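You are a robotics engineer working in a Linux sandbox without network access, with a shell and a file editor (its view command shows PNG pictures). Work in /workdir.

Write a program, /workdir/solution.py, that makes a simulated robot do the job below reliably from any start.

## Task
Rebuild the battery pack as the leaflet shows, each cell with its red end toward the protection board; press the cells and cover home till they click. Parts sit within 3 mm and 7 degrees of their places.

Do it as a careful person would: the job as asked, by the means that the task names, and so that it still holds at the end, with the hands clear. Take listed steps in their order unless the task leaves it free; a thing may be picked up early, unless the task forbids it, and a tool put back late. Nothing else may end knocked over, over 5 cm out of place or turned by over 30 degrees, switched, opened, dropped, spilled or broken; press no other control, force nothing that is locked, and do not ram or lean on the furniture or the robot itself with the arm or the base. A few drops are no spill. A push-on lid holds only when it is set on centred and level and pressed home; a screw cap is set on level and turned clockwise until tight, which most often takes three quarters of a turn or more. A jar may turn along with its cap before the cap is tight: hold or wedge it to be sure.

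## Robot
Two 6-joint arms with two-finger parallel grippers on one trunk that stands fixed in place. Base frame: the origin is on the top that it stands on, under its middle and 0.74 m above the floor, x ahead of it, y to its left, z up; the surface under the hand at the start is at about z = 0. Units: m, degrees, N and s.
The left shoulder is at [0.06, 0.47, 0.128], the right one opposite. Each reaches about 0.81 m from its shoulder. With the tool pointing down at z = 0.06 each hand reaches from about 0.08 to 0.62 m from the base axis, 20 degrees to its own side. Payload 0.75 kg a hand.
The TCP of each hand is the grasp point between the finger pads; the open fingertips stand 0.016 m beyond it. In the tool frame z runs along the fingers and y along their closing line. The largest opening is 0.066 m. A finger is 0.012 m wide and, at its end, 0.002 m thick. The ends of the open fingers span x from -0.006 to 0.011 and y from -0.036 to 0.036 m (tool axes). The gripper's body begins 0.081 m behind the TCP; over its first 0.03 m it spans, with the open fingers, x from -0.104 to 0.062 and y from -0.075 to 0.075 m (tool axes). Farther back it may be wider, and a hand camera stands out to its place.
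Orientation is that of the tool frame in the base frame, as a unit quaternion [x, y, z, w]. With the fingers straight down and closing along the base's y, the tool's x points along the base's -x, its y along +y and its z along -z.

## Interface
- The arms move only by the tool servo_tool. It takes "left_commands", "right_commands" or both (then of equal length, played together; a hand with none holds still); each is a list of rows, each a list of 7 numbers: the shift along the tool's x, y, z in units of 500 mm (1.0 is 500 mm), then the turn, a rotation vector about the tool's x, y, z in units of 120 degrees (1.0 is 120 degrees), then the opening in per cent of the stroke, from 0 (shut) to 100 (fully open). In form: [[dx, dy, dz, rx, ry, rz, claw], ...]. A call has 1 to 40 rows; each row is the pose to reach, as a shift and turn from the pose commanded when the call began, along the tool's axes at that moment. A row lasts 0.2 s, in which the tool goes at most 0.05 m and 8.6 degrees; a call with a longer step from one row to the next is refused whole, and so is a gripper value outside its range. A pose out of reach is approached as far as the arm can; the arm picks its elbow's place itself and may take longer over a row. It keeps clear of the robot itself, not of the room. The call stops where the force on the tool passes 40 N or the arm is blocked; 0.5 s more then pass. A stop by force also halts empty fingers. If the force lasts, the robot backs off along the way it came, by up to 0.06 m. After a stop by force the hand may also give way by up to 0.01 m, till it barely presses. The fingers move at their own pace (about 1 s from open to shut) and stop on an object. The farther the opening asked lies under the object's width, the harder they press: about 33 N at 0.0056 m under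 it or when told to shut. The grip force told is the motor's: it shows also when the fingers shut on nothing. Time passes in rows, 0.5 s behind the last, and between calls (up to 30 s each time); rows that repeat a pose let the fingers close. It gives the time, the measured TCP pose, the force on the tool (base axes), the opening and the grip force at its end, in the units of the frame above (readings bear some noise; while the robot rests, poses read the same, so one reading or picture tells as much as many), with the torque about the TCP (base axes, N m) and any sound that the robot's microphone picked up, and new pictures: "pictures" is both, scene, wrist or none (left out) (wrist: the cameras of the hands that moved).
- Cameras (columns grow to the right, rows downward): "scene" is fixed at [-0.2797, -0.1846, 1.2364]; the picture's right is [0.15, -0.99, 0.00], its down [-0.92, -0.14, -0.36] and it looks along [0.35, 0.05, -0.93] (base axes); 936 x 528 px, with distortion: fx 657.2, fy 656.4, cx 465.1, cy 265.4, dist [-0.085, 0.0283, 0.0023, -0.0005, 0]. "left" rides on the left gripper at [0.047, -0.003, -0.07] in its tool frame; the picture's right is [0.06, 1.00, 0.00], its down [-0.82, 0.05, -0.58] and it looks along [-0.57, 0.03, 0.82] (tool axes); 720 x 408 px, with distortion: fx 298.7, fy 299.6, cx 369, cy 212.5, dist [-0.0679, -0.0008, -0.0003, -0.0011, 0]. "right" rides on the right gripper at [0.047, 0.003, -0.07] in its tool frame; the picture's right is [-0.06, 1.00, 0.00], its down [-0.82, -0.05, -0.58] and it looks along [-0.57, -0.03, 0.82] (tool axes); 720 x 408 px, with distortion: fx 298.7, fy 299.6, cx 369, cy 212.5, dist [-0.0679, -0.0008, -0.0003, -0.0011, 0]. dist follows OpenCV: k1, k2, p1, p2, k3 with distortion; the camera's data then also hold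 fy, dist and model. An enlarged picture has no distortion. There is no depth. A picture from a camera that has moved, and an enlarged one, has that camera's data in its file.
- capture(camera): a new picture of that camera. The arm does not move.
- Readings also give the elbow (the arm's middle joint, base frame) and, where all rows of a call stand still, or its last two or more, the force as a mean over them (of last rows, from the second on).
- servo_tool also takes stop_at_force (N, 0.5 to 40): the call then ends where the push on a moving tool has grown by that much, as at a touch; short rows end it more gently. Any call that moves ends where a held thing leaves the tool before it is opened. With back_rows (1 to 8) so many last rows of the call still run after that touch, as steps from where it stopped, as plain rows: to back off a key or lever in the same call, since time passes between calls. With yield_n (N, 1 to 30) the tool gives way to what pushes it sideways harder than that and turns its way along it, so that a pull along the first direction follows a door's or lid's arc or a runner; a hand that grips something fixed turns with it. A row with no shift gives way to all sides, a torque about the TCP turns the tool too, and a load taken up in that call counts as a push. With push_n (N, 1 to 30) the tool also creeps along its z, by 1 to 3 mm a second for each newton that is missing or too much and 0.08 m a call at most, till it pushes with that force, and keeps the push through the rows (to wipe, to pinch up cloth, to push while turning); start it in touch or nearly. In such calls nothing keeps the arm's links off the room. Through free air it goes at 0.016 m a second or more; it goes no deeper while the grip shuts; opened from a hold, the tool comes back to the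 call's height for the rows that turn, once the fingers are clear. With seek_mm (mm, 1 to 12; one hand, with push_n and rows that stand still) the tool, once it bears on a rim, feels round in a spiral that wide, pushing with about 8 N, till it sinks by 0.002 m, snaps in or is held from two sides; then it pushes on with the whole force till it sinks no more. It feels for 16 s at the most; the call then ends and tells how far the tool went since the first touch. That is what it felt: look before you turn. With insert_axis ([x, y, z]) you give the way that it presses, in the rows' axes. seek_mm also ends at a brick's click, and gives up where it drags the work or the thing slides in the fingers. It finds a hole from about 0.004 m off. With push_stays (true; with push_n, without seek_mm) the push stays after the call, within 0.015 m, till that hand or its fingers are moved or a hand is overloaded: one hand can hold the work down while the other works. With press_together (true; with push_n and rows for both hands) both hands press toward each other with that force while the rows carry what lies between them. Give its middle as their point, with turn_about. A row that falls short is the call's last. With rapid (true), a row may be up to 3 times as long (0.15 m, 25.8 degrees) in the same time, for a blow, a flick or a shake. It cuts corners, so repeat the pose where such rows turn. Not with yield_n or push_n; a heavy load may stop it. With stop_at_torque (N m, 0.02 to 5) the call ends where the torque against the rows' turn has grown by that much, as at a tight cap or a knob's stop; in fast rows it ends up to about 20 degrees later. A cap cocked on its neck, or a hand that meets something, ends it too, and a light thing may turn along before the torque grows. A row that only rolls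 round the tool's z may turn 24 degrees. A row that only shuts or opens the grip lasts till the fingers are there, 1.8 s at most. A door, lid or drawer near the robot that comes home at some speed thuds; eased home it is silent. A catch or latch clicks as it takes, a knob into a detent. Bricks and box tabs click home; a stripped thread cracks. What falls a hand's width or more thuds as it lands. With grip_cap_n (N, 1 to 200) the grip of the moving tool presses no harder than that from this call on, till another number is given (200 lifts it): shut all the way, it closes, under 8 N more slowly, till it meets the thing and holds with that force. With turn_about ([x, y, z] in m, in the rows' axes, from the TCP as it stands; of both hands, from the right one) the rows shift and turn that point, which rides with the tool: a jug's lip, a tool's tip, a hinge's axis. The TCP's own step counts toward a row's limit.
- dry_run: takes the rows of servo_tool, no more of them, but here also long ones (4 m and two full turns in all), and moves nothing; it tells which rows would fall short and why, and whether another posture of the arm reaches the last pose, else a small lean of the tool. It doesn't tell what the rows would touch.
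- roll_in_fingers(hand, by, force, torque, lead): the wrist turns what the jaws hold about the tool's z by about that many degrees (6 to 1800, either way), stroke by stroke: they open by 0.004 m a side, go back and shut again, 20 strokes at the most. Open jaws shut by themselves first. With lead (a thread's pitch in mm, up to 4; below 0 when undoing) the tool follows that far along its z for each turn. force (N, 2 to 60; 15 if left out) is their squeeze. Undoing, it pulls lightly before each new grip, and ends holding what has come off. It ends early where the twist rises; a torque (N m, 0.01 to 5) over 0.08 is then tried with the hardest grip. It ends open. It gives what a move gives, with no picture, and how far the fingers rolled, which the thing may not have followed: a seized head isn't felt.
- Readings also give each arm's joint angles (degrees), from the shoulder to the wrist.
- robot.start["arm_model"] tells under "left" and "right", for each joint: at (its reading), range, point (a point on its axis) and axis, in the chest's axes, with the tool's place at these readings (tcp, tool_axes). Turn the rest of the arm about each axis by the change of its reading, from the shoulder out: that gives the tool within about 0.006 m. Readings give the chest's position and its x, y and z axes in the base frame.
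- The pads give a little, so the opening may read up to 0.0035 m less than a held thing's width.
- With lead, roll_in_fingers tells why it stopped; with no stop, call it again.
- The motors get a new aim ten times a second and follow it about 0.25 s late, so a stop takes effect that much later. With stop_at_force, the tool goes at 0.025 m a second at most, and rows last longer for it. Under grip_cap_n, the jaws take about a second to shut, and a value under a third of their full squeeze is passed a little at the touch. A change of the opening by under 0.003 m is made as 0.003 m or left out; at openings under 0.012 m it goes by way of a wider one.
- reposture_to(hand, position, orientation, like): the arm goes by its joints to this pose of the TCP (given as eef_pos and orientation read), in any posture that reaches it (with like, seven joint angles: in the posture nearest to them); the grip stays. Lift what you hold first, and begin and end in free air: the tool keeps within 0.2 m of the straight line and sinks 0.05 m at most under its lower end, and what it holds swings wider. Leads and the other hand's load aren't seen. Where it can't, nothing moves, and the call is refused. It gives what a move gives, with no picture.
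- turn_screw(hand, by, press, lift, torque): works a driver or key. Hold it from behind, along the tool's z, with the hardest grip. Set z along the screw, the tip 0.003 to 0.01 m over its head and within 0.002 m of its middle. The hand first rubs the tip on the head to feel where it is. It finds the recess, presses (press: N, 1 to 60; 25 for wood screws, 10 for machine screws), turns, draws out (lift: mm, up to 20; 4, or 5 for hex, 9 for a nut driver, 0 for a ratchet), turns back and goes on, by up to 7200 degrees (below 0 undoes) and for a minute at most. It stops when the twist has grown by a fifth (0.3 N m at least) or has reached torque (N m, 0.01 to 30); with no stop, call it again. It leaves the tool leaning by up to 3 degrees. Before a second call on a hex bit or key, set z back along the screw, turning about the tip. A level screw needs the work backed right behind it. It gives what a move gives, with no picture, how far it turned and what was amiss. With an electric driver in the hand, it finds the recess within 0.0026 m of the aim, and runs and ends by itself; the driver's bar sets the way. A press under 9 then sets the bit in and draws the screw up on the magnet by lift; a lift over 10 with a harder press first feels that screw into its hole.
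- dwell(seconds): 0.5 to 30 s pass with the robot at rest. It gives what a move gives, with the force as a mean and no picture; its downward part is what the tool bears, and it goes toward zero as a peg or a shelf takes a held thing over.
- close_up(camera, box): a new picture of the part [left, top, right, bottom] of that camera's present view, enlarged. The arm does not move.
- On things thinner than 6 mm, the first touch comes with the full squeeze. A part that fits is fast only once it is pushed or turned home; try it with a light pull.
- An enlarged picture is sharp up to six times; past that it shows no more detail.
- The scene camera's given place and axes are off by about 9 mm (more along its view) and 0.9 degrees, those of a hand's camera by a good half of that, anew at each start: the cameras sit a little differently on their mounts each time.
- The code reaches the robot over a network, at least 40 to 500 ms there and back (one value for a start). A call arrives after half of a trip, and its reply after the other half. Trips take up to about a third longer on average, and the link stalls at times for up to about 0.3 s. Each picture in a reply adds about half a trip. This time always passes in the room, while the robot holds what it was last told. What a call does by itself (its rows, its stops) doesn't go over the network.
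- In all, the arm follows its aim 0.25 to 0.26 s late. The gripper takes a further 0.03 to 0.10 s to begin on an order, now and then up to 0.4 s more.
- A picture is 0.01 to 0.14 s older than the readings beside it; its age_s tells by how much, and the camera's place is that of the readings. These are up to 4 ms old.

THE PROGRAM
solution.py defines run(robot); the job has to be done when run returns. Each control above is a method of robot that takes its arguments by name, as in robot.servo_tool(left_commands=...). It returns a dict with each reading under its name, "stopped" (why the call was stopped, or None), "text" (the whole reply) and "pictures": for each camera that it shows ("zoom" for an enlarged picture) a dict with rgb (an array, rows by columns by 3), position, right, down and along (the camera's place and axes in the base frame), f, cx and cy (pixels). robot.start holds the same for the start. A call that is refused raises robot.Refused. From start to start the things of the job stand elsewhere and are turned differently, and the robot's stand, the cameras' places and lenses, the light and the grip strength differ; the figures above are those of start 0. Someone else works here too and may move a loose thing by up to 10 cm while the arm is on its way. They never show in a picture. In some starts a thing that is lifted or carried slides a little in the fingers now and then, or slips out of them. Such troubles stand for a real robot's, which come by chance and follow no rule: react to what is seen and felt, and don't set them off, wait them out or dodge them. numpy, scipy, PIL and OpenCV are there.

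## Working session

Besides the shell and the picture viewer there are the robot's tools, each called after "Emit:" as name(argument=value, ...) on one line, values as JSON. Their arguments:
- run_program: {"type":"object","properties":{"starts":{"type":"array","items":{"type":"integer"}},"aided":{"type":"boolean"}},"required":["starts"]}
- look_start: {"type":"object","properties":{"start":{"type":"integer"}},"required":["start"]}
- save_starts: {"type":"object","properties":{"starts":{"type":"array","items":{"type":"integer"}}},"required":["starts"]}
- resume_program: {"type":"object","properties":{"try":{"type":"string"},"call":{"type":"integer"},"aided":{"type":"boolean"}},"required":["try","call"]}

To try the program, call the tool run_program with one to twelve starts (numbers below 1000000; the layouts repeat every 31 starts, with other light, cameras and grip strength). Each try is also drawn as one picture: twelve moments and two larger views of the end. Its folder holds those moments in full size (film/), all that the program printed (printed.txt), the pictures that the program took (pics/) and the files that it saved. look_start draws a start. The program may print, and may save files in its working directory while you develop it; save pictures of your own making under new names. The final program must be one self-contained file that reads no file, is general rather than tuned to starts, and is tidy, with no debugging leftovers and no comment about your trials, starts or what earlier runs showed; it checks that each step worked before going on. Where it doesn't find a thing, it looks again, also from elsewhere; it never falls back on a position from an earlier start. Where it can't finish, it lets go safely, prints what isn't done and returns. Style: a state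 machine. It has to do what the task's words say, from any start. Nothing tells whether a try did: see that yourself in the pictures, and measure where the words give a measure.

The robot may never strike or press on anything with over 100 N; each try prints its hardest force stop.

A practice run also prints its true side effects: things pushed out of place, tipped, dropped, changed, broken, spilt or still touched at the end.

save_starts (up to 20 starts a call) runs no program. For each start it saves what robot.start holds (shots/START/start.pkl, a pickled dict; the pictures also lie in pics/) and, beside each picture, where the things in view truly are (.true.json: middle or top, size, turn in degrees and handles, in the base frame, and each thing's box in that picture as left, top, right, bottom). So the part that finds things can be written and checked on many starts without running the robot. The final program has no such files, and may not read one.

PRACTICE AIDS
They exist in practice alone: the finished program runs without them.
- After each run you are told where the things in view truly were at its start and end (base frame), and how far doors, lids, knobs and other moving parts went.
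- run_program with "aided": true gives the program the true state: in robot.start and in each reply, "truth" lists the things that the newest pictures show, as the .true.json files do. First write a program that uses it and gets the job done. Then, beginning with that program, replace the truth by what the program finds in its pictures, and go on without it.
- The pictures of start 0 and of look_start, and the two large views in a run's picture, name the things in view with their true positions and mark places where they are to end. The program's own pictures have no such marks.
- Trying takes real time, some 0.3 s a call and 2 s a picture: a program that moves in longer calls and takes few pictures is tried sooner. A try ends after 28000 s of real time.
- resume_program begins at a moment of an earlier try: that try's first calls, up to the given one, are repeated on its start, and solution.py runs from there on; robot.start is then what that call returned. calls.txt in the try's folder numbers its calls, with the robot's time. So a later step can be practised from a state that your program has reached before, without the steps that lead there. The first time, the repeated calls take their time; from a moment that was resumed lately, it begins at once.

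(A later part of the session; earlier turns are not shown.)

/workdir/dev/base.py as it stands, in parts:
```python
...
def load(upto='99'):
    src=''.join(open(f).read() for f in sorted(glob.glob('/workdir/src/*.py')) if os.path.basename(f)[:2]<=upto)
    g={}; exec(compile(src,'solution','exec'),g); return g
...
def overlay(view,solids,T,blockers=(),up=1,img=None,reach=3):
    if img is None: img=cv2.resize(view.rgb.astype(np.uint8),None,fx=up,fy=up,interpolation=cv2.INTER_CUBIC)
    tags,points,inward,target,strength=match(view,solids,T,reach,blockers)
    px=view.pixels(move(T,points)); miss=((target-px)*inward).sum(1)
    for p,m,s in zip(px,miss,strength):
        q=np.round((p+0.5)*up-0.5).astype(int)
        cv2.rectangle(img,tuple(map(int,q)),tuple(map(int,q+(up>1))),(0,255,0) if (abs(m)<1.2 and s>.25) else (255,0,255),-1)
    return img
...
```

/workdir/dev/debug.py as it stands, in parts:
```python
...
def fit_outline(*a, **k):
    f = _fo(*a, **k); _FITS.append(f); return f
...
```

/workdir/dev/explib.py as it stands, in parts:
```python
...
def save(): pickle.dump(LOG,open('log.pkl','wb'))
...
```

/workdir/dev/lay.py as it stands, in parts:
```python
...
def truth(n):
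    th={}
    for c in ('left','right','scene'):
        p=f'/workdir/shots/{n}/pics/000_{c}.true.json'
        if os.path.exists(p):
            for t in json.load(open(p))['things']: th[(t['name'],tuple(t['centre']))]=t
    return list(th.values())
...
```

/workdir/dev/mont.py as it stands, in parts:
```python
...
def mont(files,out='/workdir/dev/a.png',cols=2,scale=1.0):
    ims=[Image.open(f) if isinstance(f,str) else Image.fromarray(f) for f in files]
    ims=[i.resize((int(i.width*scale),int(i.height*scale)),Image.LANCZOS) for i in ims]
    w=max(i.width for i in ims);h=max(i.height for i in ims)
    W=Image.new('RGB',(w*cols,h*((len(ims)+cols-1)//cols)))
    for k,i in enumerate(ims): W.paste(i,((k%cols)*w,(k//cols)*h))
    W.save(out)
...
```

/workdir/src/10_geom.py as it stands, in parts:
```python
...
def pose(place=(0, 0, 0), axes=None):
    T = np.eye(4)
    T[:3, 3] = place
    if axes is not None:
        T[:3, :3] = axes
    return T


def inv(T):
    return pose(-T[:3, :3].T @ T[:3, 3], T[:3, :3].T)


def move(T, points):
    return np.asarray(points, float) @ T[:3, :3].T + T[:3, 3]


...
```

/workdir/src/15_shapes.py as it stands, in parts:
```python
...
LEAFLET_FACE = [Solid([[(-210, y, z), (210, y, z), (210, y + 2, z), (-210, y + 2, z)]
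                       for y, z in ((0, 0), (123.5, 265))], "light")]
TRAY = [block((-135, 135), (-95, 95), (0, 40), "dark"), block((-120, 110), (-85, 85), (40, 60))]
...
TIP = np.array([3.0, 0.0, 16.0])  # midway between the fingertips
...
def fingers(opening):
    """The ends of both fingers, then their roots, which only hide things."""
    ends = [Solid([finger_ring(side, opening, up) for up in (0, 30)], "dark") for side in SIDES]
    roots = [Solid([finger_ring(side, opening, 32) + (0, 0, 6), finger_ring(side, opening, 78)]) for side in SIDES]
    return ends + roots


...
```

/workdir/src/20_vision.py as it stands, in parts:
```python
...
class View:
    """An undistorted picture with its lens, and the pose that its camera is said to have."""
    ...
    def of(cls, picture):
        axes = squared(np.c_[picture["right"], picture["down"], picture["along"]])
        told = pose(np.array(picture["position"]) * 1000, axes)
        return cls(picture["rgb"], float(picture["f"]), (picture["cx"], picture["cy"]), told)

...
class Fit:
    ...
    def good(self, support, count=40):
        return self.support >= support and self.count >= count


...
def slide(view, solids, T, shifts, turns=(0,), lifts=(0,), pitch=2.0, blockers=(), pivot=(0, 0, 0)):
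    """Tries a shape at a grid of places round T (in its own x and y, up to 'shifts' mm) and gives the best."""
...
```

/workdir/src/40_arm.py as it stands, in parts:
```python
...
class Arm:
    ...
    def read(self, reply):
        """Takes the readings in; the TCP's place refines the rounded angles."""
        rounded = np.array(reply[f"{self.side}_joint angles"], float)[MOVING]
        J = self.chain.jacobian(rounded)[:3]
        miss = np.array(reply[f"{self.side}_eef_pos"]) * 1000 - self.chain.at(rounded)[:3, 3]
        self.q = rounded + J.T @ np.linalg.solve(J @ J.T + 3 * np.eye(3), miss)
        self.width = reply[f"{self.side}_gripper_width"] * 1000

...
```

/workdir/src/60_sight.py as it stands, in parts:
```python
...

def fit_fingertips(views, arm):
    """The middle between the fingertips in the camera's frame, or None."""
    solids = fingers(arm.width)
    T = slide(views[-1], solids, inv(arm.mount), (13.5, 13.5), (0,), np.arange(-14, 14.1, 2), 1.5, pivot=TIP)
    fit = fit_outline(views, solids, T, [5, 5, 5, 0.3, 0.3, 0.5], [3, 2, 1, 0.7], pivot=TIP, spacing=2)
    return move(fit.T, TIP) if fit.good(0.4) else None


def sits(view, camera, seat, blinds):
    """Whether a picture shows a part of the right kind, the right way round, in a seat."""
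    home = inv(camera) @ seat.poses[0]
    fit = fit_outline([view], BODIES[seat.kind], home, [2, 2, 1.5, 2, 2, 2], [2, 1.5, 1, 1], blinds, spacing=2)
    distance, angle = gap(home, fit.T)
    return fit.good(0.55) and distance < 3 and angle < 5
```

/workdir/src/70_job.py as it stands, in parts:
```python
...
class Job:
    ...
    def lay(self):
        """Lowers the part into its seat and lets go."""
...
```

View /workdir/runs/014_start2/film.png

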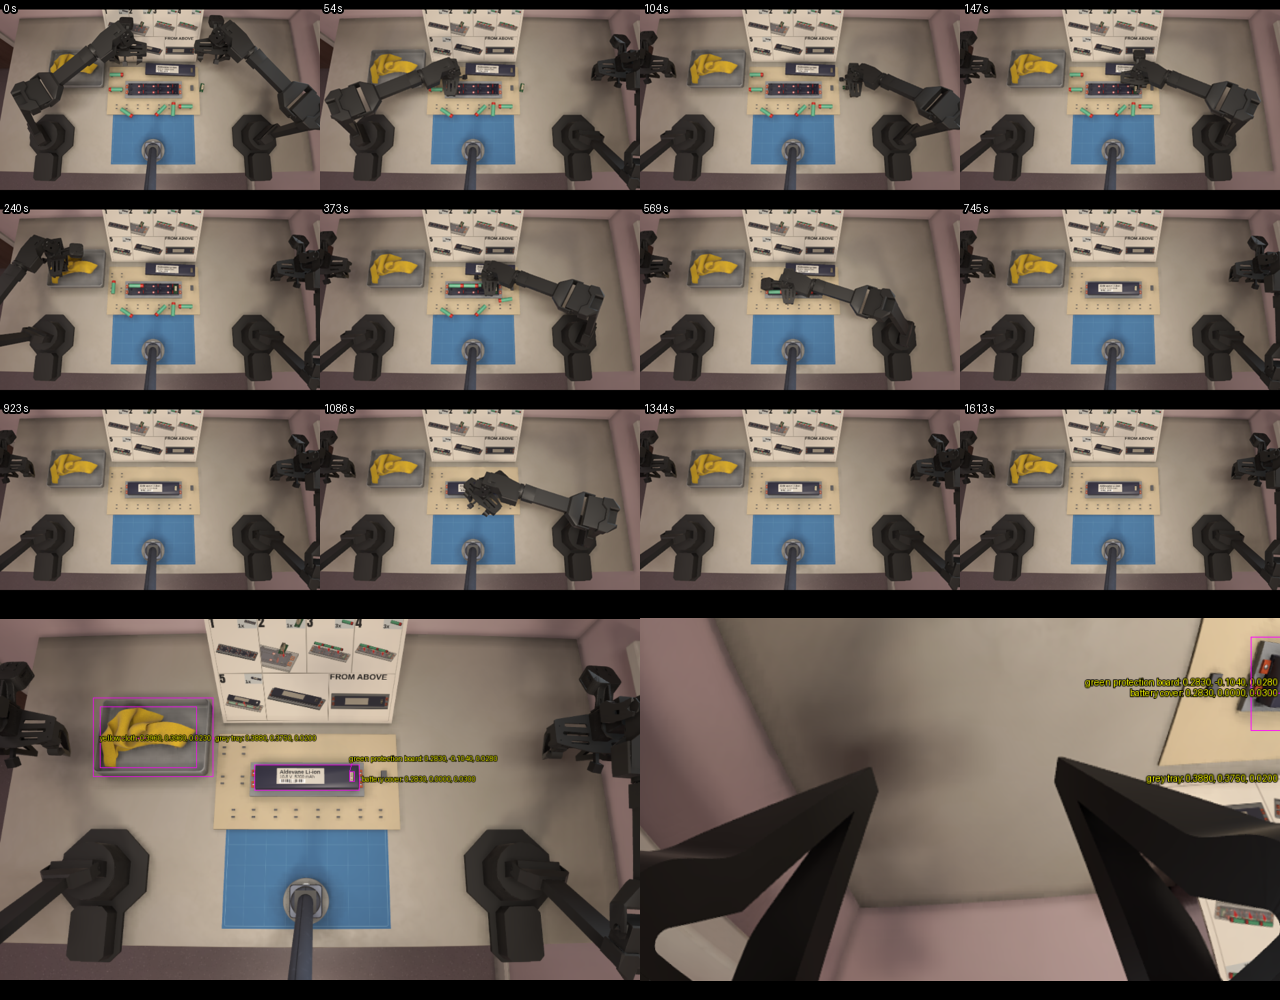

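```bash
cd /workdir; cut -c1-170 runs/014_start2/log.txt | sed -n '230,520p' | grep -v "glide\|loose"; tail -1 runs/014_start2/log.txt; ls -la --time-style=full-iso runs/014_start2 | head -20; head -30 runs/014_start2/calls.txt | cut -c1-150
```

```text
> approach call 190
   pic 26 right f490
   refine_part (89.6 -98.9 13.9|y86.4 p0.8 r0.1) 0.94/248
   plan right 0.71 (89.6 -98.8 6.9|t1)
> grasp call 194
      settle True [ 0.1  0.9 -0.5] 0.37
      settle True [ 0.5 -0.7 -0.3] 0.21
      grip True 0 16.90 (90.4 -99.4 6.5|t1)
   width 16.90 held (2.4 0.0 8.6|y-179.7 p-0.2 r0.0)
> carry call 198
   pic 27 right f336
   refine_held (4.1 2.5 5.9|y-179.4 p2.8 r-0.0) 0.86/140
   fit_shell [ 1.   0.8  0.6  0.6 -0.3  0.1] 0.78/484
> lay call 201
      settle True [-0.   0.5 -0.9] 0.27
      settle False [ 1.1  1.6 -0.9] 0.50
      grip True 25.00 24.90 (56.5 12.6 23.5|t3)
> press call 211
      settle True [-0.1  0.7  0.2] 0.39
      bear [-0.   0.6  0.4 -0.3  0.3  0. ] 8 (56.2 16.8 38.7|t8) [0.  0.3 3. ]
      bear [-0.   1.1  0.7 -0.6  0.4  0. ] 14 (57.0 13.8 34.6|t7) [-1.4  0.5  4.8]
      bear [-0.   1.6  1.  -0.8  0.6  0. ] 20 (57.2 13.2 33.6|t7) [1.3 4.9 8.9]
      bear [-0.   2.1  1.3 -0.9  0.7  0. ] 27 (59.6 12.9 29.9|t6) [2.2 3.  9.3]
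   ! call 219 right None ['heard: snap'] [ 0.4  0.5 14.8]
      bear [-0.   2.4  1.5 -0.9  0.8  0. ] 31 (60.8 13.9 29.8|t6) [ 0.4  0.5 14.8]
> choose call 222
   plan cell 1 of the near row right 0.44 (150.3 -50.1 14.1|y-171.1 p-0.0 r0.0) (150.3 -50.1 7.1|t0) try 1
> approach call 222
   dry right hand would fall short: row 37, 38, 39, 40 (row 37: joint 6 at its end (1 is at the shoulder); short by 0.002 m and 154.0 degrees; another posture of the arm 
   plan right 0.44 (150.3 -50.1 7.1|t0)
> choose call 223
   plan cell 1 of the near row right 0.44 (150.3 -50.1 14.1|y-171.1 p-0.0 r0.0) (150.3 -50.1 7.1|t0) try 2
> approach call 223
   pic 28 right f514
   refine_part (148.8 -51.2 16.7|y-171.3 p-0.2 r0.0) 0.94/250
   plan right 0.67 (148.8 -51.2 9.7|t0)
> grasp call 226
      settle True [ 0.4  0.4 -0.6] 0.19
      settle True [-0.7  0.1 -0.1] 0.21
      grip True 0 16.90 (148.4 -52.4 9.1|t0)
   width 16.90 held (2.4 -0.0 8.3|y0.2 p-0.0 r0.0)
> carry call 230
   pic 29 right f336
   refine_held (4.5 2.7 6.2|y0.2 p-1.9 r0.0) 0.83/87
   fit_shell [-0.2 -0.1 -1.3  0.  -0.4  0. ] 0.12/500
   fit_shell [ 2.6 -4.2  0.2  1.2  0.2  0. ] 0.81/392
> lay call 234
      settle True [ 0.1 -0.4  0.8] 0.39
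      settle False [ 0.7 -0.2 -1. ] 0.21
   ! call 241 right None ['heard: snap'] [-0.6  0.6  9.6]
      grip True 25.00 24.90 (59.4 -16.5 20.8|t2)
> press call 243
      settle True [-0.6  0.2 -0.1] 0.10
      bear [-0.   0.6  0.4  0.2  0.  -0. ] 8 (58.5 -20.0 38.6|t1) [ 0.1 -0.1  2.4]
      bear [-0.   0.9  0.6  0.3 -0.  -0. ] 12 (60.1 -22.5 31.1|t1) [ 1.  -0.2  2. ]
> choose call 255
   plan cell 3 of the near row left 0.44 (-123.9 -112.5 14.1|y-33.0 p-0.1 r-0.0) (-123.9 -112.5 7.1|t0) try 1
> approach call 255
   pic 30 left f477
   refine_part (-121.0 -114.5 11.6|y-33.4 p1.8 r-0.0) 0.73/232
   plan left 1.34 (-120.8 -114.6 6.6|t2)
> grasp call 261
      settle True [ 0.6 -0.1 -0.6] 0.47
      settle True [0.4 0.3 0.3] 0.22
      grip True 0 16.90 (-120.5 -114.4 6.6|t2)
   width 16.90 held (3.2 0.0 11.0|y179.9 p0.1 r-0.0)
> carry call 265
   pic 31 left f322
   refine_held (4.8 0.3 8.3|y180.0 p1.1 r0.0) 0.89/128
   fit_shell [ 0.7 -0.5 -0.5  0.2  0.  -0.1] 0.92/395
> lay call 268
      settle True [-0.2  0.2 -0.7] 0.24
      settle True [ 0.3 -0.   0.6] 0.57
      grip True 25.00 24.90 (-78.3 -14.7 21.9|t1)
> press call 280
      settle False [-0.5 -0.2  0.9] 0.33
      bear [-0.   0.6  0.4  0.1  0.1 -0. ] 8 (-80.2 -14.3 38.0|t0) [ 0.8 -0.5  2.2]
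      bear [-0.   1.   0.7  0.3  0.1 -0. ] 14 (-80.3 -15.4 36.7|t0) [ 1.8 -2.2  7.4]
      bear [-0.   1.5  0.9  0.4  0.1 -0. ] 20 (-80.2 -15.8 34.8|t0) [-1.3  0.9  9.3]
      bear [-0.   2.   1.3  0.5  0.2 -0. ] 27 (-80.2 -15.8 34.7|t0) [ 1.7 -1.1 14.1]
   ! call 290 left None ['heard: snap'] [ 1.6  0.  16.8]
      bear [-0.   2.3  1.4  0.5  0.2 -0. ] 31 (-80.8 -15.8 33.0|t0) [ 1.6  0.  16.8]
   ! call 291 left None [] [ 2.7 -4.  21.9]
> choose call 293
   plan cell 2 of the near row right 0.44 (34.1 -101.7 14.1|y-134.4 p-0.1 r0.0) (34.1 -101.7 7.1|t0) try 1
> approach call 293
   pic 32 right f482
   refine_part (30.4 -103.4 15.6|y-134.2 p0.3 r0.0) 0.96/254
   plan right 1.42 (35.9 -97.7 8.6|t0)
> grasp call 299
      settle True [-0.1  0.1 -0.2] 0.42
      settle True [ 0.4  0.1 -0.1] 0.45
      grip True 0 16.90 (36.5 -98.0 8.2|t0)
   width 16.90 held (11.2 -0.0 8.6|y0.2 p-0.3 r0.0)
> carry call 307
   pic 33 right f355
   refine_held (9.4 2.4 8.4|y1.1 p-5.1 r-0.0) 0.62/109 0.66/99 0.53/108 0.62/90 0.47/135 0.52/83
   fit_shell [ 1.2 -0.  -0.7  0.1  0.  -0. ] 0.06/527
   fit_shell [ 4.  -3.1 -0.1  0.8 -0.2  0. ] 0.85/428
> lay call 311
      settle True [ 0.1  0.4 -0.6] 0.41
      settle True [ 0.1 -0.4  0.4] 0.34
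      grip True 25.00 24.90 (-17.5 -15.9 21.8|t5)
> press call 318
      settle True [-0.1  0.5 -0.7] 0.22
      bear [-0.   0.7  0.4  0.2  0.  -0. ] 8 (-10.4 -19.3 39.3|t1) [ 0.6 -0.3  1.4]
      bear [-0.   1.2  0.7  0.3 -0.1 -0. ] 14 (-7.9 -21.9 31.4|t1) [-0.6  0.2  2.3]
      bear [-0.   1.7  1.   0.5 -0.1 -0. ] 20 (-8.0 -21.9 30.9|t1) [ 1.  -0.8  9.1]
   ! call 326 right None ['heard: snap'] [-0.6 -1.1  9.6]
      bear [-0.   2.1  1.2  0.5 -0.1 -0. ] 24 (-8.5 -23.0 28.8|t1) [-0.6 -1.1  9.6]
> choose call 329
   plan cover right 0.00 (81.2 99.8 4.6|y-3.2 p-0.3 r0.0) (81.2 99.8 10.6|t0) try 1
> inspect call 329
   dry right hand would fall short: row 40 (row 40: joint 6 at its end (1 is at the shoulder); short by 0.003 m and 30.0 degrees; another posture of the arm reaches the l
   dry right hand would fall short: row 40 (row 40: joint 6 at its end (1 is at the shoulder); short by 0.001 m and 40.0 degrees; another posture of the arm reaches the l
   dry right hand would fall short: row 40 (row 40: joint 6 at its end (1 is at the shoulder); short by 0.002 m and 37.0 degrees; another posture of the arm reaches the l
   dry right hand would fall short: row 40 (row 40: joint 6 at its end (1 is at the shoulder); short by 0.002 m and 33.0 degrees; another posture of the arm reaches the l
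   dry right hand would fall short: row 40 (row 40: joint 6 at its end (1 is at the shoulder); short by 0.002 m and 29.0 degrees; another posture of the arm reaches the l
   dry right hand would fall short: row 40 (row 40: joint 6 at its end (1 is at the shoulder); short by 0.002 m and 35.0 degrees; another posture of the arm reaches the l
   dry right hand would fall short: row 40 (row 40: joint 6 at its end (1 is at the shoulder); short by 0.002 m and 30.0 degrees; another posture of the arm reaches the l
   dry right hand would fall short: row 40 (row 40: joint 6 at its end (1 is at the shoulder); short by 0.002 m and 26.0 degrees; another posture of the arm reaches the l
> approach call 337
   dry right hand would fall short: row 39, 40 (row 39: joint 6 at its end (1 is at the shoulder); short by 0.001 m and 41.0 degrees; another posture of the arm reaches t
   plan right 0.00 (81.2 99.8 10.6|t0)
> choose call 338
   plan cover right 0.00 (81.2 99.8 4.6|y-3.2 p-0.3 r0.0) (81.2 99.8 10.6|t0) try 2
> inspect call 338
   pic 34 right f228
   fit_shell [ 3.8 -3.3  0.2  0.1 -0.4 -0. ] 0.89/774
   sits False protection board (104.2 0.0 18.5|y-90.0 p0.0 r0.0) 0.00/0
   pic 35 right f228
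   fit_shell [ 0.3 -0.8  0.9  0.4  0.1 -0. ] 0.86/684
   sits True protection board (104.1 -0.4 18.8|y-89.9 p0.8 r1.4) 0.67/186
   sits True cell 1 of the far row (56.4 14.9 27.2|y0.1 p-0.5 r0.2) 0.98/131
   sits False cell 2 of the far row (-13.0 15.1 26.0|y-0.1 p-0.0 r0.0) 0.77/26
   pic 36 right f228
   fit_shell [ 0.9  0.6  0.1 -0.1 -0.2 -0.1] 0.92/634
   sits True cell 2 of the far row (-13.1 14.9 26.7|y-0.4 p-0.1 r-0.1) 1.00/120
   sits True cell 3 of the far row (-81.5 14.9 27.2|y-0.5 p0.0 r-0.3) 0.91/111
   sits True cell 1 of the near row (56.5 -15.5 26.3|y-0.4 p-0.0 r0.0) 0.75/48
   sits True cell 2 of the near row (-12.9 -15.3 26.3|y0.4 p-0.4 r0.0) 0.76/128
   sits True cell 3 of the near row (-82.0 -14.5 26.0|y-0.4 p0.0 r0.0) 0.62/55
> approach call 348
   pic 37 right f303
   refine_part (85.1 95.9 3.9|y-2.2 p0.8 r-0.7) 0.75/679
   plan right 0.31 (85.0 96.0 9.9|t1)
> grasp call 352
      settle True [ 0.3 -0.5 -0.2] 0.47
      settle True [ 0.5 -0.4 -0.6] 0.41
      grip True 0 56.50 (85.7 95.7 9.2|t1)
   width 56.50 held (2.3 -0.0 21.3|y-0.2 p-0.1 r-0.4)
> carry call 359
   pic 38 right f239
   refine_held (2.0 2.2 22.3|y-0.3 p0.8 r-1.1) 0.79/790
> lay call 362
      settle True [-0.2 -0.2 -0.5] 0.39
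      settle False [ 0.3  1.  -0.7] 0.19
      settle True [-0.4  0.1  0.2] 0.16
      grip True 65.00 65.60 (3.2 -1.4 25.9|t1)
> press call 373
      settle False [ 0.5 -0.4  0.8] 0.39
      bear [-0.   0.7  0.4  0.1  0.  -0. ] 8 (1.0 -3.5 46.9|t0) [-0.6  0.3  2.6]
      bear [-0.   1.2  0.7  0.2 -0.1  0. ] 14 (4.0 -6.0 38.8|t1) [-0.7  1.2  1.7]
      bear [-0.   1.7  1.   0.3 -0.2  0. ] 20 (5.3 -6.5 33.4|t1) [-0.3 -0.8  1.8]
      bear [-0.   2.3  1.3  0.3 -0.2  0. ] 27 (5.3 -6.3 33.2|t1) [0.8 2.9 9.8]
      bear [-0.   2.9  1.6  0.4 -0.3  0. ] 34 (5.3 -6.3 33.1|t1) [-2.7 -3.7 12.5]
> check call 390
   pic 39 right f257
   fit_shell [ 0.7  1.6  1.3 -0.  -0.1  0.1] 0.84/257
   sits True cover (-0.6 1.5 21.5|y-0.1 p-1.0 r4.6) 0.81/761
   refine_part (-2.1 2.5 23.6|y0.0 p-0.3 r8.7) 0.74/512
> choose call 394
   plan cover left 3.80 (-2.1 2.5 23.6|y0.0 p-0.3 r8.7) (-2.1 1.6 29.6|t9) try 3
> inspect call 394
   pic 40 left f228
   fit_shell [-0.1  0.2  0.1 -0.1  0.1  0.1] 0.30/891
   fit_shell [ 0.  -0.8 -0.1  3.7  0.1  0.1] 0.31/712
   sits False protection board (104.0 -0.5 18.3|y-90.0 p-0.1 r0.0) 0.15/128
   dry left hand would fall short: row 40 (row 40: the arm is stretched; short by 0.004 m and 258.0 degrees; another posture of the arm reaches the last pose)
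   pic 41 left f228
   fit_shell [-0.3  1.3  0.4  0.  -0.   0.2] 0.28/639
   fit_shell [ 7.4  1.3  0.5 -0.  -0.   0.2] 0.25/524
   sits False cell 1 of the far row (56.0 15.0 26.0|y-0.0 p-0.0 r0.0) 0.00/119
   sits False cell 2 of the far row (-13.0 15.0 26.0|y-0.0 p-0.0 r0.0) 0.00/30
   pic 42 left f228
   fit_shell [-0.3  0.   0.7 -0.1  0.3  0. ] 0.26/765
   fit_shell [ 7.6 -3.  12.2  8.2  0.6 -0. ] 0.29/630
   sits False cell 2 of the far row (-13.0 15.0 26.0|y-0.0 p0.0 r-0.0) 0.00/126
   sits False cell 3 of the far row (-82.0 15.0 26.0|y-0.0 p0.0 r-0.0) 0.00/59
   pic 43 left f228
   fit_shell [ 0.6 -0.9  0.1 -0.1  0.3  0.1] 0.32/781
   fit_shell [ 0.6 -0.9  0.2 -0.2  0.3  0.1] 0.32/621
   sits False cell 3 of the far row (-82.0 15.0 26.0|y0.0 p0.0 r0.0) 0.00/127
   sits False cell 1 of the near row (56.0 -15.0 26.0|y0.0 p0.0 r0.0) 0.00/84
   pic 44 left f228
   fit_shell [ 0.1  0.7  1.   0.4 -0.   0.2] 0.34/632
   fit_shell [ 8.1  0.6  0.4  1.5 -0.   0.2] 0.33/513
   sits False cell 1 of the near row (56.0 -15.0 26.0|y-0.0 p-0.0 r0.0) 0.00/117
   sits False cell 2 of the near row (-13.0 -15.0 26.0|y-0.0 p-0.0 r0.0) 0.00/34
   pic 45 left f228
   fit_shell [-0.3 -0.   0.3 -0.   0.2  0.1] 0.28/699
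   fit_shell [ 9.4 -1.4 -0.6  6.9  0.3  0.1] 0.37/543
   sits False cell 2 of the near row (-13.0 -15.0 26.0|y-0.0 p0.0 r-0.0) 0.00/127
   sits False cell 3 of the near row (-82.0 -15.0 26.0|y-0.0 p0.0 r-0.0) 0.00/58
   pic 46 left f228
   fit_shell [ 0.8 -0.4  0.5 -0.   0.2  0.1] 0.35/678
   fit_shell [ 0.9 -1.6 -0.1  5.   0.3  0.1] 0.39/539
   sits False cell 3 of the near row (-82.0 -15.0 26.0|y-0.0 p0.0 r0.0) 0.00/123
> survey call 423
   pic 47 scene f871
> search call 426
   pic 48 right f228
   pic 49 right f228
   pic 50 right f228
   pic 51 left f228
   pic 52 left f228
   pic 53 right f228
   pic 54 right f228
   pic 55 right f228
   pic 56 right f228
   pic 57 left f228
   pic 58 left f228
   pic 59 right f228
   pic 60 right f228
   pic 61 left f228
   pic 62 left f228
   pic 63 right f228
   pic 64 left f228
   pic 65 right f228
   pic 66 left f228
   pic 67 right f228
> choose call 504
   plan cover left 3.80 (-2.1 2.5 23.6|y0.0 p-0.3 r8.7) (-2.1 1.6 29.6|t9) try 3
> survey call 504
   pic 68 scene f871
> search call 506
   pic 69 right f228
cpu {'begin': 0, 'survey': 5, 'calibrate': 7, 'search': 18, 'choose': 30, 'approach': 6, 'grasp': 0, 'carry': 1, 'recover': 6, 'lay': 0, 'check': 0, 'press': 0, 'inspect': 2, 'finish': 0}
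total 17740
drwxr-xr-x  4 agent agent     4096 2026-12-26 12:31:12.018825708 +0000 .
drwxr-xr-x 16 agent agent     4096 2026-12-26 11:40:08.670696501 +0000 ..
-rw-r--r--  1 agent agent    18270 1970-01-01 00:00:00.000000000 +0000 calls.txt
drwxr-xr-x  2 agent agent     4096 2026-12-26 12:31:11.946825705 +0000 film
-rw-r--r--  1 agent agent  1156401 1970-01-01 00:00:00.000000000 +0000 film.png
-rw-r--r--  1 agent agent 16838909 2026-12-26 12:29:40.378821843 +0000 log.pkl
-rw-r--r--  1 agent agent    32347 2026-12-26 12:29:40.373484032 +0000 log.txt
drwxr-xr-x  2 agent agent    12288 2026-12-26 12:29:30.428425039 +0000 pics
-rw-r--r--  1 agent agent      412 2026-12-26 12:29:40.378821843 +0000 printed.txt
-rw-r--r--  1 agent agent    81800 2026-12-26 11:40:08.674969829 +0000 solution.py
1 3.3 s servo_tool
2 7.7 s servo_tool
3 8.0 s close_up
4 8.6 s close_up
5 9.2 s close_up
6 10.4 s dry_run
7 13.4 s servo_tool
8 16.4 s servo_tool
9 16.7 s close_up
10 18.6 s dry_run
11 20.8 s servo_tool
12 21.1 s close_up
13 21.7 s dry_run
14 24.1 s servo_tool
15 24.4 s close_up
16 25.1 s dry_run
17 27.9 s servo_tool
18 28.1 s close_up
19 29.1 s dry_run
20 33.3 s servo_tool
21 37.5 s servo_tool
22 37.8 s close_up
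23 41.5 s servo_tool
24 44.7 s servo_tool
25 45.0 s dry_run
26 48.0 s servo_tool
27 51.0 s servo_tool
28 51.3 s close_up
29 53.7 s dry_run
30 55.9 s servo_tool
```

```bash
cd /workdir/runs/014_start2; ls -la --time-style=full-iso pics | grep png | awk '{print $7, $9}' | cut -c1-12,19- | head -70 | paste - - ; ls pics | wc -l; grep -n close_up calls.txt | head -70 | awk '{print $1,$2}' | paste - - - - - -; nproc; uptime
```

```text
00:00:00.000 000_left.png	00:00:00.000 000_right.png
00:00:00.000 000_scene.png	00:00:00.000 004_zoom.png
00:00:00.000 005_zoom.png	00:00:00.000 006_zoom.png
00:00:00.000 011_zoom.png	00:00:00.000 015_zoom.png
00:00:00.000 019_zoom.png	00:00:00.000 022_zoom.png
00:00:00.000 027_zoom.png	00:00:00.000 035_zoom.png
00:00:00.000 039_zoom.png	00:00:00.000 043_zoom.png
00:00:00.000 046_zoom.png	00:00:00.000 052_zoom.png
00:00:00.000 058_zoom.png	00:00:00.000 076_zoom.png
00:00:00.000 080_zoom.png	00:00:00.000 091_zoom.png
00:00:00.000 106_zoom.png	00:00:00.000 111_zoom.png
00:00:00.000 120_zoom.png	00:00:00.000 143_zoom.png
00:00:00.000 162_zoom.png	00:00:00.000 165_zoom.png
00:00:00.000 178_zoom.png	00:00:00.000 208_zoom.png
00:00:00.000 226_zoom.png	00:00:00.000 231_zoom.png
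00:00:00.000 238_zoom.png	00:00:00.000 265_zoom.png
00:00:00.000 274_zoom.png	00:00:00.000 303_zoom.png
00:00:00.000 310_zoom.png	00:00:00.000 343_zoom.png
00:00:00.000 356_zoom.png	00:00:00.000 387_zoom.png
00:00:00.000 391_zoom.png	00:00:00.000 394_zoom.png
00:00:00.000 399_zoom.png	00:00:00.000 409_zoom.png
00:00:00.000 442_zoom.png	00:00:00.000 449_zoom.png
00:00:00.000 454_zoom.png	00:00:00.000 458_zoom.png
00:00:00.000 461_zoom.png	00:00:00.000 465_zoom.png
00:00:00.000 470_zoom.png	00:00:00.000 473_zoom.png
00:00:00.000 476_zoom.png	00:00:00.000 480_zoom.png
00:00:00.000 483_zoom.png	00:00:00.000 486_zoom.png
00:00:00.000 493_zoom.png	00:00:00.000 496_zoom.png
00:00:00.000 501_zoom.png	00:00:00.000 505_zoom.png
00:00:00.000 508_zoom.png	00:00:00.000 512_zoom.png
00:00:00.000 516_zoom.png	00:00:00.000 520_zoom.png
00:00:00.000 524_zoom.png	00:00:00.000 528_zoom.png
00:00:00.000 533_zoom.png	00:00:00.000 536_zoom.png
00:00:00.000 541_zoom.png	00:00:00.000 545_zoom.png
00:00:00.000 549_zoom.png	00:00:00.000 554_zoom.png
310
3:3 8.0	4:4 8.6	5:5 9.2	9:9 16.7	12:12 21.1	15:15 24.4
18:18 28.1	22:22 37.8	28:28 51.3	31:31 56.2	34:34 59.9	37:37 63.9
41:41 73.5	46:46 85.2	59:59 110.3	62:62 116.7	71:71 131.6	84:84 152.2
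88:88 166.2	96:96 178.5	116:116 211.1	132:132 244.8	135:135 253.0	146:146 271.0
173:173 317.0	190:190 344.7	194:194 354.2	201:201 367.1	226:226 405.5	234:234 422.2
261:261 467.9	268:268 479.3	299:299 528.0	311:311 548.0	341:341 580.3	345:345 588.4
348:348 591.9	352:352 599.7	362:362 613.8	394:394 662.3	400:400 676.2	405:405 684.5
409:409 692.5	412:412 695.7	416:416 703.7	420:420 711.8	423:423 714.9	426:426 721.5
430:430 729.1	433:433 733.4	436:436 737.1	442:442 751.2	445:445 755.7	450:450 768.8
454:454 776.7	457:457 780.8	460:460 785.3	464:464 795.9	468:468 803.8	472:472 813.7
476:476 821.6	480:480 831.1	483:483 836.8	488:488 850.9	492:492 861.4	496:496 871.9
500:500 882.4	504:504 893.0	506:506 900.0	510:510 907.6		
2
 12:31:50 up  3:24,  0 users,  load average: 0.00, 0.00, 0.00
```

```bash
cd /workdir; cat >> dev/base.py <<'E'
def loadlog(d):
    d=glob.glob('/workdir/runs/%03d_*'%int(d))[0] if str(d).isdigit() else d
    L=pickle.load(open(d+'/log.pkl','rb'))
    for e in L:
        if e['pic']['rgb'].ndim<3: e['pic']['rgb']=cv2.imdecode(e['pic']['rgb'],1)
    return L
E
cat > dev/show.py <<'E'
from base import *
L=loadlog(sys.argv[1])
if len(sys.argv)==2: print([(i,e['name']) for i,e in enumerate(L)]); sys.exit()
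mont([(255*(L[int(a)]['pic']['rgb']/255)**0.7).astype(np.uint8) for a in sys.argv[2:]])
E
cat dev/mont.py; cd dev; python show.py 14 3 4 5 6 7 39
```

```text
import sys
from PIL import Image
def mont(files,out='/workdir/dev/a.png',cols=2,scale=1.0):
    ims=[Image.open(f) if isinstance(f,str) else Image.fromarray(f) for f in files]
    ims=[i.resize((int(i.width*scale),int(i.height*scale)),Image.LANCZOS) for i in ims]
    w=max(i.width for i in ims);h=max(i.height for i in ims)
    W=Image.new('RGB',(w*cols,h*((len(ims)+cols-1)//cols)))
    for k,i in enumerate(ims): W.paste(i,((k%cols)*w,(k//cols)*h))
    W.save(out)
if __name__=='__main__':
    mont(sys.argv[3:],cols=int(sys.argv[1]),scale=float(sys.argv[2]))
```

View /workdir/dev/a.png

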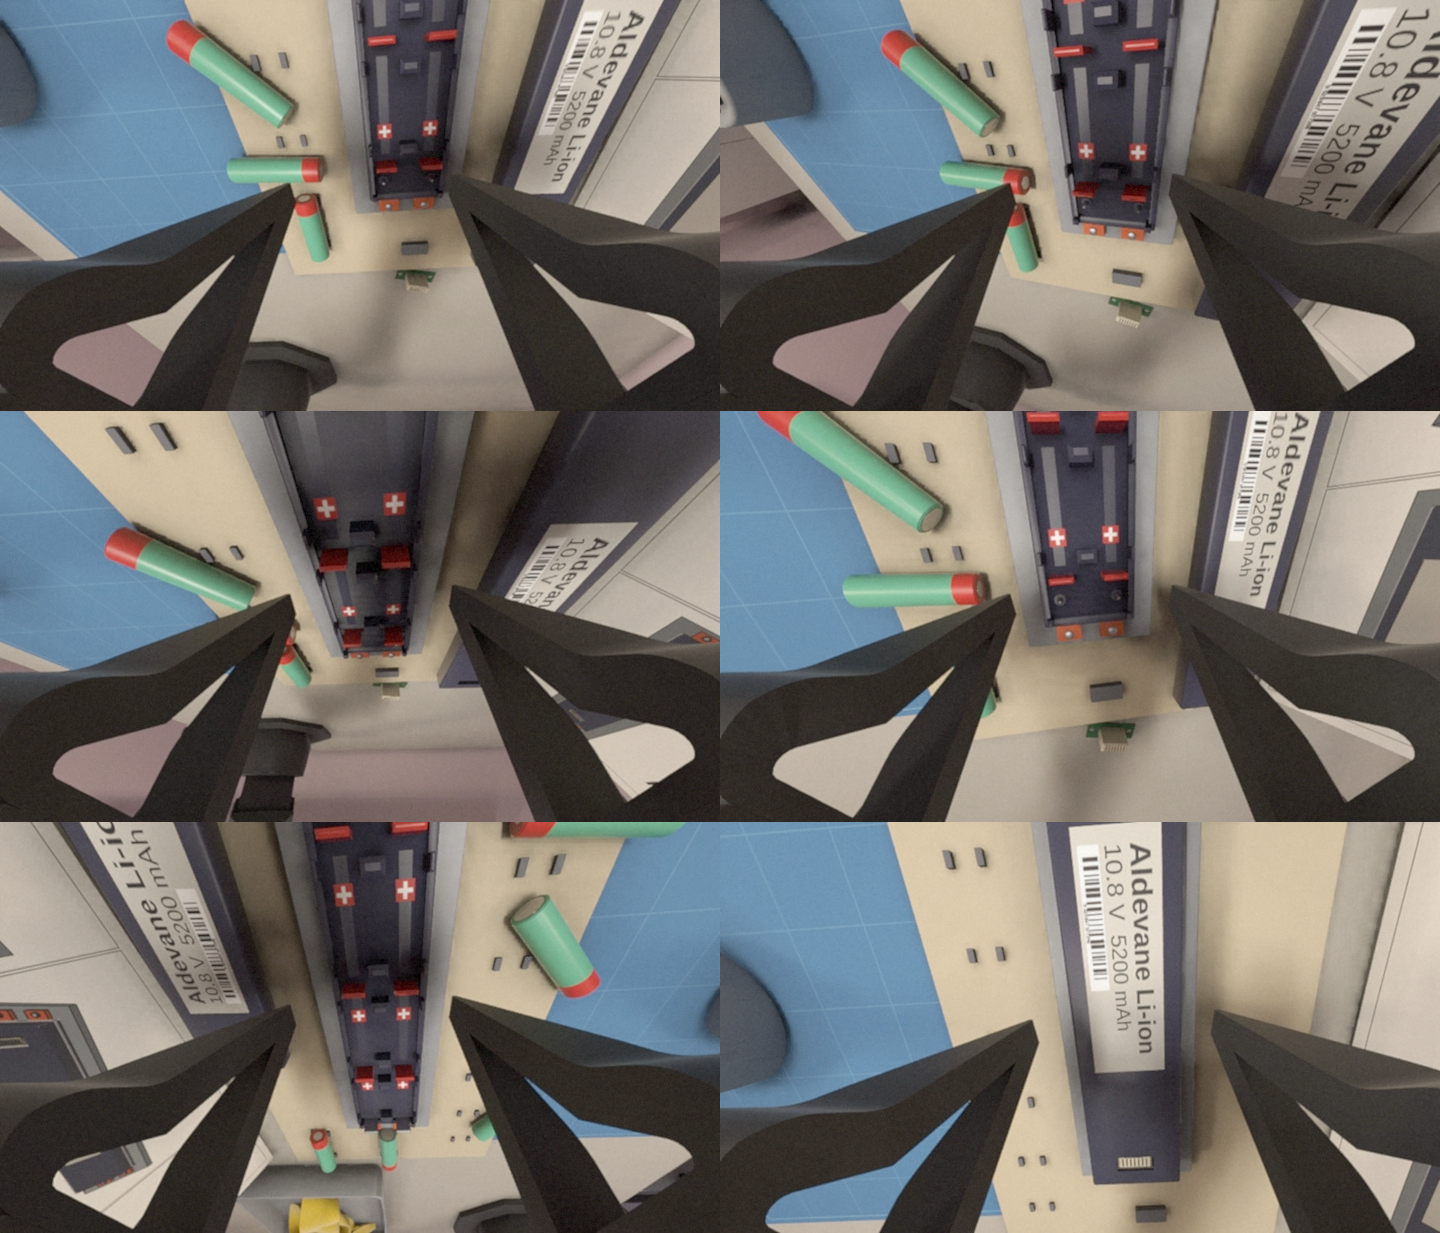

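```bash
cd /workdir; python - <<'E'
import re
p='src/60_sight.py'; s=open(p).read()
old=s[s.index('def fit_fingertips'):s.index('def sits')]
new='''def fit_fingertips(views, arm):
    """The middle between the fingertips in the camera's frame, or None. The fingers are what is dark in all views."""
    solids, first = fingers(arm.width), views[0]
    view = View(np.max([view.rgb for view in views], 0), first.f, first.centre, first.told)
    T = slide(view, solids, inv(arm.told_mount), (13.5, 13.5), (0,), np.arange(-14, 14.1, 2), 1.5, pivot=TIP)
    fit = fit_outline([view], solids, T, [5, 5, 5, 0.3, 0.3, 0.5], [3, 2, 1, 0.7], pivot=TIP, spacing=2)
    return move(fit.T, TIP) if fit.good(0.7) else None


'''
open(p,'w').write(s.replace(old,new))
E
cd dev; cat > t17.py <<'E'
from base import *
L=loadlog(sys.argv[1])
class A: pass
for side in ('right','left'):
    es=[e for e in L if e['name']=='calibrate' and e['camera']==side]
    a=A(); a.width=es[0]['w']; a.told_mount=es[0]['mount']
    vs=[View.of(e['pic']) for e in es]
    for k in range(len(vs)):
        print(side,k,fit_fingertips(vs[k:k+1],a),fit_fingertips(vs[:k+1],a))
E
python t17.py 14
```

```text
right 0 [ -1.41 -11.68  95.38] [ -1.41 -11.68  95.38]
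right 1 [ -1.4  -11.68  95.35] [ -1.41 -11.69  95.37]
right 2 [ -1.39 -11.66  95.38] [ -1.42 -11.69  95.37]
right 3 [ -1.44 -11.7   95.55] [ -1.42 -11.68  95.39]
right 4 [ -1.3  -11.64  95.3 ] [ -1.36 -11.62  95.23]
left 0 [-3.47 -7.96 95.28] [-3.47 -7.96 95.28]
left 1 [-3.48 -7.97 95.34] [-3.47 -7.96 95.28]
left 2 [-3.49 -7.92 95.21] [-3.47 -7.96 95.27]
left 3 [-3.47 -7.99 95.36] [-3.47 -7.96 95.26]
left 4 [-3.56 -7.99 95.32] [-3.49 -7.93 95.22]
```

```bash
cd /workdir/dev; cat > t18.py <<'E'
from base import *
L=loadlog(sys.argv[1]); e=L[1]; v=View.of(e['pic']); cam=e['scene']
img=overlay(v,TRAY[:1],inv(cam)@pose((-375,105,0)),up=2)
img=overlay(v,LEAFLET_FACE,inv(cam)@pose((0,148.5,0)),up=2,img=img)
Image.fromarray((255*(img/255)**0.75).astype(np.uint8)).save('a.png'); print(img.shape, cam)
import lay
print([ (t['name'],t['size']) for t in lay.truth(2) if t['name'].split()[-1] in ('tray','leaflet','cloth')])
E
python t18.py 14
```

```text
(1052, 1872, 3) [[   1.      0.     -0.     29.4 ]
 [   0.     -0.98    0.21 -257.11]
 [  -0.     -0.21   -0.98  950.24]
 [   0.      0.      0.      1.  ]]Traceback (most recent call last):
  File "/workdir/dev/t18.py", line 7, in <module>
    print([ (t['name'],t['size']) for t in lay.truth(2) if t['name'].split()[-1] in ('tray','leaflet','cloth')])
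                       ~^^^^^^^^
KeyError: 'size'
```

View /workdir/dev/a.png

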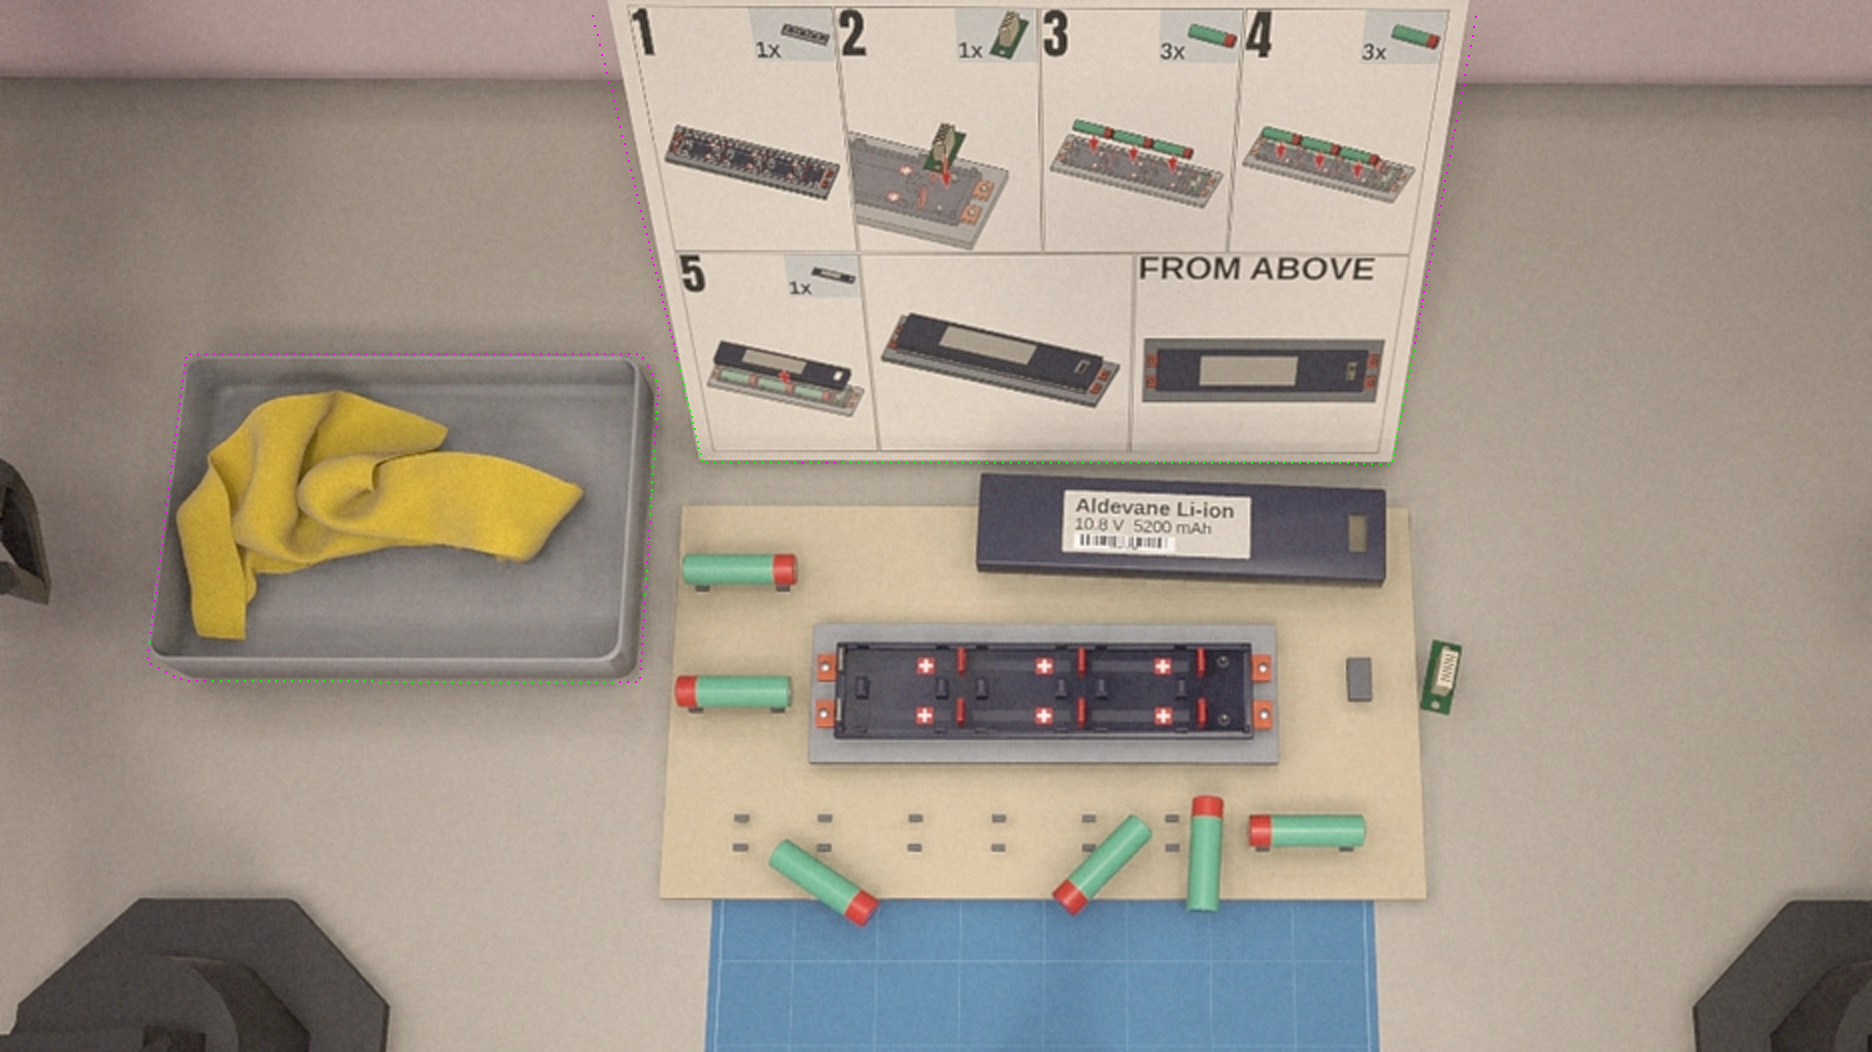

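```bash
cd /workdir/dev; cat t15.py | head -20; python - <<'E'
from base import *
import lay
print([t for t in lay.truth(2) if t['name'].split()[-1] in ('tray','leaflet')])
mont([f'/workdir/shots/{n}/pics/000_scene.png' for n in range(0,32,2)],cols=4,scale=0.5)
E
```

```text
from base import *
from lay import layout
BOARD=[block((-220,220),(-120,120),(0,5),'beige',True)]
SH=JIG+FITTINGS+BOARD
PCB2=[PCB[0],block((-11,11),(-4.85,4.85),(1.6,19.3),'light')]
def ring(y,z): return [(-210,y,z),(210,y,z),(210,y+2,z),(-210,y+2,z)]
LEAF=[Solid([ring(0,0),ring(123.5,265)],'light')]
TRAY=[block((-135,135),(-95,95),(0,40),t,hollow=True) for t in ('dark','grey')]
def floor(p): return 5.0*(abs(p[0])<220 and abs(p[1])<120)
ims=[]
for n in map(int,sys.argv[1:]) if len(sys.argv)>1 else range(34):
    st=pickle.load(open(f'../shots/{n}/start.pkl','rb')); v=undist(st['pictures']['scene']); l=layout(n)
    t0=time.time()
    s,T=hunt(v,v.told,JIG,((100,420),(-200,200)),0,3.,np.arange(-102,-77,3),1)[0]
    f=fit_outline([v],SH,inv(v.told)@T,[10,10,8,.7,.7,4],[6,4,3,2],spacing=2); C=inv(f.T)
    print(n,'shell %.2f'%f.support,(l['Bw']@v.told@f.T)[:3,3]); img=overlay(v,SH,f.T,up=2)
    tl=l['leaflet'] if l['leaflet'][2,3]<200 else np.eye(4)
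    for name,solids,area,h,grain,heads,cnt,truths in (('cell',CELL,((-330,380),(-300,170)),9,2.,np.arange(0,360,10),9,l['cells']),('pcb',PCB2,((-330,380),(-300,170)),0,1.5,np.arange(0,180,10),9,[l['board']]),('cover',COVER,((-230,230),(-200,140)),3,4.,np.arange(0,360,4),2,[l['cover']]),
        ('leaf',LEAF,((-130,160),(110,260)),0,4.,np.arange(-10,10.1,2),2,[tl@pose((0,-96.5,-133))]),('tray',TRAY,((-480,-340),(0,210)),0,4.,np.arange(-10,10.1,2),2,[l['tray']@pose((0,0,-20))])):
        t0=time.time(); out=[]
[{'name': 'battery leaflet', 'centre': [0.528, 0.0, 0.133], 'size': [0.42, 0.193, 0.265], 'yaw': -90.0, 'tilt': 0, 'foot_top_z': [0.0, 0.265], 'box': [293, -12, 600, 153]}, {'name': 'grey tray', 'centre': [0.388, 0.375, 0.02], 'size': [0.27, 0.19, 0.04], 'yaw': -90.0, 'tilt': 0, 'foot_top_z': [0.0, 0.04], 'box': [141, 115, 310, 230]}]
```

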